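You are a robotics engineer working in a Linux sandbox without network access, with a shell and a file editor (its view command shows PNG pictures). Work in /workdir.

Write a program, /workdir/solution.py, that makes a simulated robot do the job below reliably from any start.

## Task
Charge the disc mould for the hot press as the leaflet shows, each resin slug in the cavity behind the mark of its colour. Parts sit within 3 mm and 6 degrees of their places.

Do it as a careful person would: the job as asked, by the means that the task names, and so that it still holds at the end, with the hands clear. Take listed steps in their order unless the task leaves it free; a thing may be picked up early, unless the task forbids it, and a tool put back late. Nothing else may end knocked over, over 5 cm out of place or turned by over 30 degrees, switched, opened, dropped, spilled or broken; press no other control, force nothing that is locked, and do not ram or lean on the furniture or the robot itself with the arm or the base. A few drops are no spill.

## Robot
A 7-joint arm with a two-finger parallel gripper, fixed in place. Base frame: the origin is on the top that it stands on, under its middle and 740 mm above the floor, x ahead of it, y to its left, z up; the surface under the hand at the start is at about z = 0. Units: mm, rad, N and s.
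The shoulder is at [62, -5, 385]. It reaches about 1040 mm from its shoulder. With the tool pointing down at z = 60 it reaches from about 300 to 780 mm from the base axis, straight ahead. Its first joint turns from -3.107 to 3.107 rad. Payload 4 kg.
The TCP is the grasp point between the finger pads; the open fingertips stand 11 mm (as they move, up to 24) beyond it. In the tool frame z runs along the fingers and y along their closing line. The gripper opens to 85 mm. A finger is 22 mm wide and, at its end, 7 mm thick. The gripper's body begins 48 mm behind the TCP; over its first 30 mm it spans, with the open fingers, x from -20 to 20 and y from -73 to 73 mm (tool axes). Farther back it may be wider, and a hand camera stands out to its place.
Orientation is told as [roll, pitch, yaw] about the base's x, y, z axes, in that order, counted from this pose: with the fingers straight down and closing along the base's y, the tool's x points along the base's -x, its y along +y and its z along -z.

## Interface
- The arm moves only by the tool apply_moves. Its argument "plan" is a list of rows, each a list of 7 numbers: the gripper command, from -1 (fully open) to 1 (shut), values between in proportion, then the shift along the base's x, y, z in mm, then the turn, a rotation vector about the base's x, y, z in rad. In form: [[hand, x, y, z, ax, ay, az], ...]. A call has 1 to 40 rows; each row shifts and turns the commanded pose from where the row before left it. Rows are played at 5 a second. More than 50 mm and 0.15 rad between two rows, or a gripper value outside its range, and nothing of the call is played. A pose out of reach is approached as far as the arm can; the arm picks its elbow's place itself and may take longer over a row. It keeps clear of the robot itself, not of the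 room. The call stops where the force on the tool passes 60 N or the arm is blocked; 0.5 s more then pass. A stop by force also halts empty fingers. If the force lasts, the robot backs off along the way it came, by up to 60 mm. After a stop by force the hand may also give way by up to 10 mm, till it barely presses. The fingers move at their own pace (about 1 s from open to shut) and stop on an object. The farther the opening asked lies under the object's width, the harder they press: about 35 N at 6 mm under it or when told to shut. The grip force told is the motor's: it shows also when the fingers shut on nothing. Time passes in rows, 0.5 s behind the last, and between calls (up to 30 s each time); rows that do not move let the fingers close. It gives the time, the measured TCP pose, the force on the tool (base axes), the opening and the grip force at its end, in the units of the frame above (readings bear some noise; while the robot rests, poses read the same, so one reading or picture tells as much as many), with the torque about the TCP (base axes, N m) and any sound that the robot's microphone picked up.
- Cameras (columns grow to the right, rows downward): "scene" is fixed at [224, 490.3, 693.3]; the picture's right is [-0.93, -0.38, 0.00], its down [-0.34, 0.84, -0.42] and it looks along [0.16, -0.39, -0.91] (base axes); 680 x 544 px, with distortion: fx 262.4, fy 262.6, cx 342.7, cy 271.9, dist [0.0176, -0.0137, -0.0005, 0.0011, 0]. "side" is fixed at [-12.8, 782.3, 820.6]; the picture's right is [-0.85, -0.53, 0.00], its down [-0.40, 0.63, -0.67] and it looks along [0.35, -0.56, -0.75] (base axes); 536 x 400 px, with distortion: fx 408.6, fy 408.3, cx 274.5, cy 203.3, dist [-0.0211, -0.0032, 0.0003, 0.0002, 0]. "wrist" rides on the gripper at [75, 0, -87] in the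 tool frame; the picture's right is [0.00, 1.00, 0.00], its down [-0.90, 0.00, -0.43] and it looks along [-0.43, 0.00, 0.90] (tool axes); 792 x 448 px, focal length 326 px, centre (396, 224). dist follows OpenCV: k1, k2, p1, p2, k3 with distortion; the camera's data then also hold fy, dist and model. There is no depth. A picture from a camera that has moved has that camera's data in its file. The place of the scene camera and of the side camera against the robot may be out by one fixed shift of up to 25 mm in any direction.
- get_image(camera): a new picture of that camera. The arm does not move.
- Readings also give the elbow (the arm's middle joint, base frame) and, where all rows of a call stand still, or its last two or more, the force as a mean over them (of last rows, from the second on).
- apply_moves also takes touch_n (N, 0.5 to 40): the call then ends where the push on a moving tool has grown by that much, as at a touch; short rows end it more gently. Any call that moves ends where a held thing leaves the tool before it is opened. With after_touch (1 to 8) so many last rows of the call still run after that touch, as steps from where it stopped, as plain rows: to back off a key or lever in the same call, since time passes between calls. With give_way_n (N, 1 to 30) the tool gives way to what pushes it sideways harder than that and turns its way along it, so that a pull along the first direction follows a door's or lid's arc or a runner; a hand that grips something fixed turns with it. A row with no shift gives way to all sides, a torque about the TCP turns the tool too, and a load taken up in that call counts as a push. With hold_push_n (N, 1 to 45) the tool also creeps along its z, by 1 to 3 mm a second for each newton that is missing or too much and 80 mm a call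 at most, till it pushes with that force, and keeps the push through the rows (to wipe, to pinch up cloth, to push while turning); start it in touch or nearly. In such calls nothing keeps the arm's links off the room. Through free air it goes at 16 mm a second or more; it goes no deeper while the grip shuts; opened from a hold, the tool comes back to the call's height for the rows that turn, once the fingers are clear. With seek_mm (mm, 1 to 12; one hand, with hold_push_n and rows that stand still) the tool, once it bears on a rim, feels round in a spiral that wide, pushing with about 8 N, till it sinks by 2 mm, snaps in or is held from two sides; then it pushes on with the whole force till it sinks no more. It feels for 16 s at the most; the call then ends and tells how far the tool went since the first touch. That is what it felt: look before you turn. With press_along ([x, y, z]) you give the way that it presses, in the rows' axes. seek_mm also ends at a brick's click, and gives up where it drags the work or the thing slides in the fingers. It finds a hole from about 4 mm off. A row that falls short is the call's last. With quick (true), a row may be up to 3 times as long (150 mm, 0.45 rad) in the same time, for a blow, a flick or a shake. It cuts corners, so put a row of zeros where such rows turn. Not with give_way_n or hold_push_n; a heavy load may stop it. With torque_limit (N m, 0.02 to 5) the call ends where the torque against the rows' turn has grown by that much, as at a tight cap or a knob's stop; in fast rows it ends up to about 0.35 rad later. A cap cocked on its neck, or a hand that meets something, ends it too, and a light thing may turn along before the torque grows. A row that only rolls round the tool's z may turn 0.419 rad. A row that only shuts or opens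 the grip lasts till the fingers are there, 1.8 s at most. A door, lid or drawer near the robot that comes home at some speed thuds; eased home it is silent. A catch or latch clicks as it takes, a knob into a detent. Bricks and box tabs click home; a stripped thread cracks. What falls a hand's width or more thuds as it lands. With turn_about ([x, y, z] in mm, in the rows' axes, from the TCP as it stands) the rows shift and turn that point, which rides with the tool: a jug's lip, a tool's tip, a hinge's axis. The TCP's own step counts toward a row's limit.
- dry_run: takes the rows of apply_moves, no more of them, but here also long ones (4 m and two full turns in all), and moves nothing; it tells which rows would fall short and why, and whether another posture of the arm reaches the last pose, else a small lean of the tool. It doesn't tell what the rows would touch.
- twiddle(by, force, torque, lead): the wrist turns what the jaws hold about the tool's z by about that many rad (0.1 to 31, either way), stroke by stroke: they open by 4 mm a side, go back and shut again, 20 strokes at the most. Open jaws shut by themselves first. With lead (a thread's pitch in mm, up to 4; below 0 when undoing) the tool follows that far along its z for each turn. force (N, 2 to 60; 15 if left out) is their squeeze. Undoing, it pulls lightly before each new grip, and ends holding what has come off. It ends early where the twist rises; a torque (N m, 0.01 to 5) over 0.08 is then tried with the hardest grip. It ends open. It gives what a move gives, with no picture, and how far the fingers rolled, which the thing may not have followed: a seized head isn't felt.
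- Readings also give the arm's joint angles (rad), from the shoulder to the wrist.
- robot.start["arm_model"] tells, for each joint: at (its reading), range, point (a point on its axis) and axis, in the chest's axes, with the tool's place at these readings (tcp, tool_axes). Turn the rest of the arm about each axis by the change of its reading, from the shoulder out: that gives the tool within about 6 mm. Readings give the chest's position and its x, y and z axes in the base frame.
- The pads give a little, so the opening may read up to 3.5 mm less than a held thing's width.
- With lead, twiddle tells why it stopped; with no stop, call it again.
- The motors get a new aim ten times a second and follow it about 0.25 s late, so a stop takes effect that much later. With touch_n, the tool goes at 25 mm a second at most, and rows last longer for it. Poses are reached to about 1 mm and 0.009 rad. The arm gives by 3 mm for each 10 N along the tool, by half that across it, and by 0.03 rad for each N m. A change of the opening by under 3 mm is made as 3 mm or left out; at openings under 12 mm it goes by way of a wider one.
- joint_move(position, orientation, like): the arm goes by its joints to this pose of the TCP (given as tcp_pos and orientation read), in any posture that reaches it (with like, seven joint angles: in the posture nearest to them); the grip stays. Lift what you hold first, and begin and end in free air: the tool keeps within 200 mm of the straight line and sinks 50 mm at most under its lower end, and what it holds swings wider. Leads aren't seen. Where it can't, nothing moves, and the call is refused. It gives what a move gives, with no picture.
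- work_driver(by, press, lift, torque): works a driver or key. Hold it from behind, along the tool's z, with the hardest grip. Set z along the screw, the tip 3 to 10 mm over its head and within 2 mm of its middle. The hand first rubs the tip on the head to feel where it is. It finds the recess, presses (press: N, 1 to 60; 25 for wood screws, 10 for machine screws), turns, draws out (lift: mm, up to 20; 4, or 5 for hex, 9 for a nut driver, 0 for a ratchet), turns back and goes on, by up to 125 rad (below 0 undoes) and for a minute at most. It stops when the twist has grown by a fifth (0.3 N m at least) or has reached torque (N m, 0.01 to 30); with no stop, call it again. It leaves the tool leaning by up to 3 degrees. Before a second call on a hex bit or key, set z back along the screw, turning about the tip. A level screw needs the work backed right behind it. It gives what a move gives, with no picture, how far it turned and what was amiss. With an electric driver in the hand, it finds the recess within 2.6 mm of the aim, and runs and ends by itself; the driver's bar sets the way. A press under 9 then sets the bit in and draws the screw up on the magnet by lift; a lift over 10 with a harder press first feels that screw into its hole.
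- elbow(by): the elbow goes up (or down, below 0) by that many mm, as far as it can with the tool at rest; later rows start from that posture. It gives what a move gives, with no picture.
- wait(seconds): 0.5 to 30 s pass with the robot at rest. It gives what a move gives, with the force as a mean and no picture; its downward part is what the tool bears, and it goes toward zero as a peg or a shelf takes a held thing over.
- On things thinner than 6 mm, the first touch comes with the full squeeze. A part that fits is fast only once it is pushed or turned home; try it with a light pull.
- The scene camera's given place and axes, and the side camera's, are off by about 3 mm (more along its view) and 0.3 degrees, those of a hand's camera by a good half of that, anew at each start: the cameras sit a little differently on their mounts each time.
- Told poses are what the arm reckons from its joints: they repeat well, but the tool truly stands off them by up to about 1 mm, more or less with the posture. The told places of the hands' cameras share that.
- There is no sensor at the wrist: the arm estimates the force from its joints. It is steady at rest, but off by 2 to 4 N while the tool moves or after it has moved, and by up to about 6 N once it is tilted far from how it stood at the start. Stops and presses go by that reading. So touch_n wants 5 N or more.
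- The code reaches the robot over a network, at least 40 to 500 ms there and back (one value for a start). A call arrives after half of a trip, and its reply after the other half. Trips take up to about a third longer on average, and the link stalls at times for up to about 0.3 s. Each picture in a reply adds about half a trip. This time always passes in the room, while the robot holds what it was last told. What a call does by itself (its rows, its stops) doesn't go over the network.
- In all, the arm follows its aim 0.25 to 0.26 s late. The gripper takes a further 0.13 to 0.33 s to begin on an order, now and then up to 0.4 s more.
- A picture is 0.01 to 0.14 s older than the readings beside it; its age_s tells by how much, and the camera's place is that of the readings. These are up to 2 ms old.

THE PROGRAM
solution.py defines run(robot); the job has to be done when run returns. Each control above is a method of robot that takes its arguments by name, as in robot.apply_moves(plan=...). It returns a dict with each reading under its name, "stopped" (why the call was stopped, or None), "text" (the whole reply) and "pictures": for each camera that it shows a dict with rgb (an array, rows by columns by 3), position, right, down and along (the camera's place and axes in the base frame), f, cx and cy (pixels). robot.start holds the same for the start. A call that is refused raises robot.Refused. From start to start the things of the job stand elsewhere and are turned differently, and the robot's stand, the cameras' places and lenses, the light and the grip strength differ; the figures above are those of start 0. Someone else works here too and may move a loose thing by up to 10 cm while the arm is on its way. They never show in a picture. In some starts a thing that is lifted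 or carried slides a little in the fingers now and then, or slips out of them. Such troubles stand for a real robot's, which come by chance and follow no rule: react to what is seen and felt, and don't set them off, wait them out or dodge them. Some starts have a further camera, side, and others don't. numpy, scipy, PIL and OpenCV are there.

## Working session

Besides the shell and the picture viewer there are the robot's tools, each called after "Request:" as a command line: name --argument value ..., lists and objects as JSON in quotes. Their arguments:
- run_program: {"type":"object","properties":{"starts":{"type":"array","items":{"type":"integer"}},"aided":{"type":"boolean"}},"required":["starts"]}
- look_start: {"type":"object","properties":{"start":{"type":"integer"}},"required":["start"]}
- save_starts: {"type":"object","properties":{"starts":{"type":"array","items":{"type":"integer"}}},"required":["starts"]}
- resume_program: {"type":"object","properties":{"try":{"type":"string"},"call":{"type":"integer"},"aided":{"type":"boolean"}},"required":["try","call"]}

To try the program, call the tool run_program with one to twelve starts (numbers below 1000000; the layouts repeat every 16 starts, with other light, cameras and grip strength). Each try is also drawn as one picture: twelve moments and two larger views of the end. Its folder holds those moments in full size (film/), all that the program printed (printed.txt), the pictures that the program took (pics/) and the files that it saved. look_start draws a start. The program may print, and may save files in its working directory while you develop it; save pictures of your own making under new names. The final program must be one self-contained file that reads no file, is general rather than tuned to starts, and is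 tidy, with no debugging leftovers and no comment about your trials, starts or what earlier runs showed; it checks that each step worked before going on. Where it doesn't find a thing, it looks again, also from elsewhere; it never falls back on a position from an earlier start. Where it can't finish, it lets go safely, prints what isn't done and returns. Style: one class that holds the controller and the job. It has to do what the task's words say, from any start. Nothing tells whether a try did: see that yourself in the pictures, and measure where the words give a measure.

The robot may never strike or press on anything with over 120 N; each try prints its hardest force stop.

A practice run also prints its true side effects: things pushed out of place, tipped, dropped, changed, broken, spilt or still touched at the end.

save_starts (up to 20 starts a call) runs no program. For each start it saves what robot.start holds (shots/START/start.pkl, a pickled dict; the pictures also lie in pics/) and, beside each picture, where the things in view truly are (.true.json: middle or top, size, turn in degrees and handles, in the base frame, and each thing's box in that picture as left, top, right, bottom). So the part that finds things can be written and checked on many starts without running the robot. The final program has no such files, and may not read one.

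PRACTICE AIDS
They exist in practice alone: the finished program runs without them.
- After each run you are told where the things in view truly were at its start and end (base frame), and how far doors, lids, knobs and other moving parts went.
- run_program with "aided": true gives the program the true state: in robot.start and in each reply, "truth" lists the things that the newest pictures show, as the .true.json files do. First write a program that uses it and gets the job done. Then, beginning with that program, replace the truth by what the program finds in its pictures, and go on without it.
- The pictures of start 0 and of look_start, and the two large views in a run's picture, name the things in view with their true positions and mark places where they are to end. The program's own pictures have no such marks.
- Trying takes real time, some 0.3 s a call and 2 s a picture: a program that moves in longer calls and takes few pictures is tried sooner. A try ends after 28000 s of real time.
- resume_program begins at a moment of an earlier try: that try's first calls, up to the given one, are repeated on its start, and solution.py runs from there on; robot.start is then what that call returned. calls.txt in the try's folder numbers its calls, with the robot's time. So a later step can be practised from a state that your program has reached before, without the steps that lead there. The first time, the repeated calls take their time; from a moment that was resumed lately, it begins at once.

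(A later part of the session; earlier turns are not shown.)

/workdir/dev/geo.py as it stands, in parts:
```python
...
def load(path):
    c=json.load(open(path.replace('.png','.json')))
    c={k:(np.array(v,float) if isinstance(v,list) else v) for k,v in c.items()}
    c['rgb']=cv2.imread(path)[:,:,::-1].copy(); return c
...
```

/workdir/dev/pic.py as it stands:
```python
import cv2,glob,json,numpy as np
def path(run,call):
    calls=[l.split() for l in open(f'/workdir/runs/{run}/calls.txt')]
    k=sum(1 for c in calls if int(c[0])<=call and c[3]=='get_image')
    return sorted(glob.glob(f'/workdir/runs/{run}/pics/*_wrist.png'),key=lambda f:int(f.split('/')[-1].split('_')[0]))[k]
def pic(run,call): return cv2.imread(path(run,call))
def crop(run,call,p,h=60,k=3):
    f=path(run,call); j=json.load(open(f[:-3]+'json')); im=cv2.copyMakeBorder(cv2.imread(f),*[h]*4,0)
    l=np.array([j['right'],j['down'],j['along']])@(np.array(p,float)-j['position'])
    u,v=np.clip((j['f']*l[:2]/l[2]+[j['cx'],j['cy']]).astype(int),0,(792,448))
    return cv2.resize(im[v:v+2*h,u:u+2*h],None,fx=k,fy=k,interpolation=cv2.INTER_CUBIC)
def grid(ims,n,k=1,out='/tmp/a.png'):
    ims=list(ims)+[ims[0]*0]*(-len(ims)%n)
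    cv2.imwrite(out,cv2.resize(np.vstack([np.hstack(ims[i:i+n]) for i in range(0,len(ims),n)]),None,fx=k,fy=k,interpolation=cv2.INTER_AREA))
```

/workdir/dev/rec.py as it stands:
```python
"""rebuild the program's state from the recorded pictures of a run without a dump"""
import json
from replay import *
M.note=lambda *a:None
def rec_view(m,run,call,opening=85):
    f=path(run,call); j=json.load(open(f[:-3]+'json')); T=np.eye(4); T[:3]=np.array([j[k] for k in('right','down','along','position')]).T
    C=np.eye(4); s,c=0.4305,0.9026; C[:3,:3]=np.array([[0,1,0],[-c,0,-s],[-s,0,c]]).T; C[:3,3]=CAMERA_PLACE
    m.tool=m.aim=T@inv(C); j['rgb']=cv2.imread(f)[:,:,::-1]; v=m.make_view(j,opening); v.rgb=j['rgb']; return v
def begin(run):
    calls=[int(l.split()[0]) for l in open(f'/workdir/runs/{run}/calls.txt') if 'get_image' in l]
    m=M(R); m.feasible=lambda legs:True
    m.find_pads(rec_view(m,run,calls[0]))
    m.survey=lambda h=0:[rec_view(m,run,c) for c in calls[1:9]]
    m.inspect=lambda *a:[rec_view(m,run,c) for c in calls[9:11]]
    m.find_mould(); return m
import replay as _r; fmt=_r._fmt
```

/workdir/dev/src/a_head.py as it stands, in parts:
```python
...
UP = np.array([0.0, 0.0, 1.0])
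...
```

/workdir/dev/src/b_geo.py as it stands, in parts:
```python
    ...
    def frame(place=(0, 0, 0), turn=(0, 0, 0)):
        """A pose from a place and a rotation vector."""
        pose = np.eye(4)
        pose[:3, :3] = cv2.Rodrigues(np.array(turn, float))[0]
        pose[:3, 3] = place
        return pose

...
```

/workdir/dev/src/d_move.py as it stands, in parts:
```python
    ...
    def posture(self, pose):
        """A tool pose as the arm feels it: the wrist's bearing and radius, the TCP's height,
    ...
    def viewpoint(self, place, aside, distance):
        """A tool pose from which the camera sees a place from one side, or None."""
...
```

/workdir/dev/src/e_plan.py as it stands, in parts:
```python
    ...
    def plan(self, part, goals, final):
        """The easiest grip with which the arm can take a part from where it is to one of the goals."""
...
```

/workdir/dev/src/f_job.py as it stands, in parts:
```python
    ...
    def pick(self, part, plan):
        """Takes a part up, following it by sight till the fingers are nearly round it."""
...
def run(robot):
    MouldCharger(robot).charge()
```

```bash
cd /workdir/dev && cat replay.py | head -30; cat > flip.py <<'E'
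import sys
from rec import *
from multiprocessing import Pool
def one(run):
    m=begin(run); out=[run[-3:]]
    spins=m.spins
    for part in (m.parts[0],m.parts[1],m.parts[-1]):
        if part.pose is None: out.append(part.kind+' unseen'); continue
        m.aim=m.viewpoint(part.pose[:3,3],55,130)
        seat=m.seat(part)
        if seat[:3,0]@part.pose[:3,0]<0: seat=seat@m.frame(turn=np.pi*UP)
        m.spins=spins; a=m.plan(part,[seat],True)
        # same way round only
        res=[]
        for t in (0,np.pi):
            F=m.frame(turn=t*UP); p0=part.pose
            m.spins=lambda p,pose:[pose@F]
            b=m.plan(part,[seat],True)
            if b: res.append((b.cost,b))
        b=min(res,key=lambda r:r[0])[1] if res else None
        def d(p):
            if p is None: return 'none'
            g=inv(p.goal)@p.place
            tilt=np.degrees(np.arccos(-p.pick[2,2]))
            return f"{p.cost:.1f}(t{tilt:.0f} x{g[0,3]:.0f} r{m.posture(p.pick)[5]:.1f},{m.posture(p.place)[5]:.1f})"
        out.append(f"{part.kind}: {d(a)} -> {d(b)}")
        part.pose=seat; part.seated=True
    return ' | '.join(out)
runs=[f'033_start{s}' for s in range(136,148)]+[f'026_start{s}' for s in range(132,136)]
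with Pool(4) as P:
    for r in P.imap(one,runs): print(r,flush=True)
E
nproc; time python flip.py
```

```text
import sys,pickle,time,glob,numpy as np,cv2
sys.path.insert(0,'/workdir/dev')
exec(open('/workdir/solution.py').read())
from pic import path,grid
M=MouldCharger
np.set_printoptions(precision=2,suppress=True,linewidth=200)
class R: start=dict(tcp_pos=[400,300,300],orientation=[0,0,3.1],arm_model=dict(point=[[62,-5,0]]),**{'chest position':[0,0,385]},grip_width=85)
def dump(run): return pickle.load(open(f'/workdir/runs/{run}/dump.pkl','rb'))
def view_of(m,run,d):
    m.tool=d['tool']; T=d['told']
    pic=dict(rgb=cv2.imread(path(run,d['call']))[:,:,::-1],right=T[:3,0],down=T[:3,1],along=T[:3,2],position=T[:3,3],f=d['f'],cx=d['centre'][0],cy=d['centre'][1])
    v=m.make_view(pic,d['opening']); v.rgb=pic['rgb']; return v
def state(run,d):
    m=M(R); m.mount=d['mount']; m.marks=d['marks']; m.feasible=lambda legs:True; m.aim=d['tool']
    for t,p,s in zip(m.things,d['poses'],d['seated']): t.pose,t.seated=p,s
    m.held=None if d['held'] is None else m.parts[d['held']]; m.grasp=d['grasp']
    m.reply=dict(grip_width=d['opening'],clock=0)
    return m,view_of(m,run,d)
def at(run,call): return [d for d in dump(run) if d['call']==call][0]
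def truth(d,part,place=None):
    c=[x for x in d['truth'] or [] if {'plate':'pressure'}.get(part.kind,part.kind) in x['name']]
    place=part.pose[:3,3] if place is None else place
    return min(c,key=lambda x:norm(x['centre']-place)) if c else None
def tilt(p): return np.degrees(np.arccos(np.clip(p[2,2],-1,1)))
def overlay(m,v,things,centre=None,h=70,k=3):
    im=cv2.resize(np.ascontiguousarray(v.rgb[:,:,::-1]),None,fx=k,fy=k,interpolation=cv2.INTER_CUBIC)
    for t in things:
        for p in m.trace(t.pose,m.visible_edges(t,v),v)[1]: cv2.circle(im,(int(round((p[0]+.5)*k-.5)),int(round((p[1]+.5)*k-.5))),1,(255,0,255),-1)
    if centre is None: return im
    u=np.clip(m.project(v,np.array(centre,float)),0,(792,448)).astype(int)*k
2Traceback (most recent call last):
  File "/workdir/dev/flip.py", line 2, in <module>
    from rec import *
  File "/workdir/dev/rec.py", line 16, in <module>
    import replay as _r; fmt=_r._fmt
                             ^^^^^^^
AttributeError: module 'replay' has no attribute '_fmt'

real	0m0.384s
user	0m0.531s
sys	0m0.029s
```

```bash
cd /workdir/dev && cp ../solution.py solution_final_B.py && cp -r src src_B && (cd src; cat a_head.py b_geo.py c_see.py d_move.py e_plan.py f_job.py z_debug.py > ../debug_solution.py) && sed -i "s#exec(open('/workdir/solution.py').read())#exec(open('/workdir/dev/debug_solution.py').read())#" replay.py && sed -i 's/Pool(4)/Pool(2)/' flip.py && time OMP_NUM_THREADS=1 python flip.py
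```

```text
136 | liner: none -> none | block: 3.3(t24 x-2 r-0.9,0.6) -> 10.6(t32 x-32 r1.0,0.5) | plate: 2.9(t0 x-8 r-1.4,0.8) -> 3.2(t0 x-8 r1.7,0.8)
137 | liner: 7.7(t8 x-17 r-0.4,0.9) -> 20.3(t40 x-56 r-0.2,-1.0) | block: 2.5(t16 x-1 r-0.6,0.8) -> 5.3(t8 x0 r-0.9,-2.2) | plate: 3.7(t16 x-10 r-0.8,0.8) -> 6.2(t8 x-19 r2.0,0.9)
138 | liner: 18.7(t32 x6 r-0.5,0.5) -> none | block: 3.3(t24 x-2 r-0.9,0.6) -> none | plate: 2.9(t0 x-8 r-1.3,0.8) -> 3.3(t0 x-8 r1.7,0.8)
139 | liner: 7.0(t0 x-15 r-0.5,1.3) -> 7.8(t0 x-15 r-0.5,-1.7) | block: 1.5(t0 x-0 r-0.7,1.4) -> 1.9(t0 x0 r-0.7,-1.8) | plate: 3.2(t0 x-8 r-0.9,1.3) -> 3.8(t0 x-8 r-0.9,-1.7)
140 | liner: 8.3(t16 x-19 r-0.3,0.8) -> 20.4(t40 x-56 r-0.2,-1.0) | block: 2.5(t16 x-1 r-0.6,0.9) -> none | plate: 3.7(t16 x-10 r-0.8,0.8) -> 5.6(t8 x-19 r2.0,0.9)
141 | liner: 9.4(t16 x-19 r-0.7,0.7) -> 20.9(t40 x-41 r-0.5,-1.4) | block: 1.2(t0 x0 r-1.2,0.9) -> 1.8(t0 x0 r1.9,0.9) | plate: 2.9(t0 x-8 r-1.3,0.9) -> 3.4(t0 x-8 r1.8,0.9)
142 | liner: 8.4(t16 x-19 r-0.7,0.7) -> 11.9(t8 x-47 r-0.8,-2.0) | block: 1.2(t0 x0 r-1.2,0.9) -> 1.9(t0 x0 r1.9,0.9) | plate: 2.9(t0 x-8 r-1.3,0.9) -> 3.4(t0 x-8 r1.8,0.9)
143 | liner: 12.1(t32 x-9 r0.7,0.6) -> 12.1(t32 x-9 r0.7,0.6) | block: 3.1(t16 x-1 r1.1,0.7) -> 3.1(t16 x-1 r1.1,0.7) | plate: 3.0(t0 x-8 r1.4,0.8) -> 3.0(t0 x-8 r1.4,0.8)
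144 | liner: 8.9(t16 x-19 r-0.5,0.7) -> 20.9(t40 x-41 r-0.3,-1.4) | block: 1.8(t8 x-0 r-0.9,0.8) -> 3.2(t8 x0 r2.2,1.0) | plate: 2.8(t0 x-8 r-1.1,0.9) -> 3.5(t0 x-8 r2.0,0.9)
145 | liner: none -> none | block: 3.4(t24 x-2 r-0.9,0.6) -> 10.4(t32 x-32 r1.0,0.5) | plate: 2.9(t0 x-8 r-1.4,0.8) -> 3.2(t0 x-8 r1.7,0.8)
146 | liner: 10.4(t24 x-21 r-0.5,0.7) -> 20.9(t40 x-41 r-0.4,-1.4) | block: 2.6(t16 x-1 r-0.9,0.7) -> 3.8(t8 x0 r2.2,1.0) | plate: 2.9(t0 x-8 r-1.2,0.9) -> 3.5(t0 x-8 r1.9,0.9)
147 | liner: 14.9(t32 x-39 r0.7,0.5) -> 14.9(t32 x-39 r0.7,0.5) | block: 3.5(t24 x-2 r1.1,0.6) -> 3.5(t24 x-2 r1.1,0.6) | plate: 3.1(t0 x-8 r1.5,0.8) -> 3.1(t0 x-8 r1.5,0.8)
132 | liner: 9.0(t16 x-19 r-0.6,0.8) -> 13.0(t32 x-9 r-0.5,-1.5) | block: 1.9(t0 x0 r-1.2,1.0) -> 2.6(t0 x0 r2.0,1.0) | plate: 2.9(t0 x-8 r-1.2,1.0) -> 3.5(t0 x-8 r1.9,1.0)
133 | liner: 10.5(t24 x-21 r-0.7,0.7) -> 13.0(t32 x-9 r-0.7,-1.5) | block: 1.4(t0 x0 r-1.3,1.0) -> 1.8(t0 x0 r1.8,1.0) | plate: 3.0(t0 x-8 r-1.4,1.0) -> 3.4(t0 x-8 r1.7,1.0)
134 | liner: 9.5(t16 x-34 r-0.4,0.6) -> none | block: 2.5(t16 x-1 r-0.8,0.6) -> 4.5(t8 x0 r2.3,0.9) | plate: 2.7(t0 x-8 r-1.1,0.8) -> 3.5(t0 x-8 r2.0,0.8)
135 | liner: 11.3(t16 x-49 r-0.6,0.6) -> none | block: 2.6(t16 x-1 r-0.9,0.6) -> 4.5(t8 x0 r2.1,0.9) | plate: 2.8(t0 x-8 r-1.3,0.8) -> 3.3(t0 x-8 r1.8,0.8)
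real	4m1.373s
user	7m52.533s
sys	0m1.579s
```

```bash
cd /workdir && ls start0/pics shots/0/pics && python3 -c "
import json,glob
f=sorted(glob.glob('shots/0/pics/*scene.true.json'))[0]
d=json.load(open(f))
d=d if isinstance(d,list) else d.get('things',d)
for x in d[:5]: print(json.dumps(x)[:420])
"; cmp solution.py runs/033_start147/solution.py && echo same-as-tested; sed -n '1509,1566p' solution.py
```

```text
shots/0/pics:
000_scene.json
000_scene.png
000_scene.true.json
000_side.json
000_side.png
000_side.true.json
000_wrist.json
000_wrist.png
000_wrist.true.json

start0/pics:
000_scene.json
000_scene.png
000_side.json
000_side.png
000_wrist.json
000_wrist.png
{"name": "mould bolster", "centre": [330.0, 200.0, 46.0], "size": [220.0, 100.0, 92.0], "yaw": -90.0, "tilt": 0, "foot_top_z": [0.0, 92.0], "box": [311, 226, 372, 308]}
{"name": "brass liner plate", "centre": [219.0, -98.0, 21.0], "size": [202.0, 50.0, 2.0], "yaw": -76.0, "tilt": 0, "foot_top_z": [20.0, 22.0], "box": [401, 174, 419, 227]}
{"name": "cavity block", "centre": [304.0, -76.0, 33.0], "size": [202.0, 50.0, 26.0], "yaw": -76.0, "tilt": 0, "foot_top_z": [20.0, 46.0], "box": [372, 166, 394, 224]}
{"name": "pressure plate", "centre": [388.0, -54.0, 25.0], "size": [202.0, 50.0, 10.0], "yaw": -76.0, "tilt": 0, "foot_top_z": [20.0, 30.0], "box": [345, 168, 367, 220]}
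{"name": "yellow resin slug", "centre": [309.0, 447.0, 16.0], "size": [29.0, 29.0, 16.0], "yaw": -90.0, "tilt": 0, "foot_top_z": [8.0, 24.0], "box": [308, 346, 320, 359]}
same-as-tested
    def transfer(self, part, plan):
        """Carries a plan out; a part that won't go to its goal is put back."""
        part.tries.append(plan.choice)
        if not self.pick(part, plan):
            return
        if plan.final:
            if self.insert(part, plan.place):
                self.check_seat(part)
        elif self.travel(self.above(part, plan.place, False)) and self.take_aim(False):
            self.set_down(self.tool_for(plan.goal))
        if self.holding():
            self.set_down(self.taken_at)

    def lay_flat(self):
        """Lays the block down where it stands on its side; tells whether there was a way to try."""
        part = self.on_edge
        place = part.pose[:3, 3]
        self.refresh(self.inspect(place), place)
        plan = part.pose is not None and self.plan(part, self.leanings(), False)
        if plan:
            self.transfer(part, plan)
        self.block.fell_at = part.fell_at if part.pose is None else part.pose[:3, 3]
        part.pose = part.fell_at = None
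        return bool(plan)

    def install(self, part):
        """Works on a part till it is in its place, as long as there is hope for it."""
        rounds = setbacks = 0
        while not part.seated and rounds < 16 and setbacks < 3:
            if self.bolster.pose is None:
                self.find_mould()
            seen = self.locate(part, setbacks)
            plan = self.choose(part) if seen else None
            if plan:
                self.transfer(part, plan)
            acted = plan or seen and self.drag_clear(part) or self.on_edge.pose is not None and self.lay_flat()
            rounds, setbacks = rounds + 1, 0 if acted else setbacks + (seen or part.pose is None)

    def charge(self):
        """Puts the parts in, kind by kind in the leaflet's order, and leaves with the hand clear."""
        try:
            for kind in NAME:
                parts = [part for part in self.parts if part.kind == kind]
                for part in parts * 2:  # one that was given up gets a second chance when the others are in
                    self.install(part)
                if not all(part.seated for part in parts):
                    raise RuntimeError(f"a {NAME[kind]} could not be put in its place")
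            print("The mould is charged.")
        except Exception as why:
            if self.holding():
                self.set_down(self.taken_at)
            left = ", ".join(NAME[part.kind] for part in self.parts if not part.seated)
            print(f"Stopped: {why}. Not in place: {left}.")
        self.rise(max(0, 250 - self.aim[2, 3]))


def run(robot):
    MouldCharger(robot).charge()
```

View /workdir/start0/pics/000_scene.png

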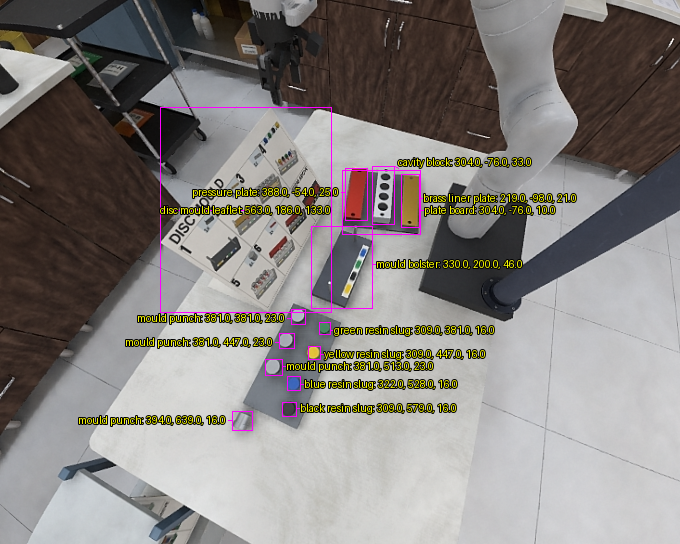

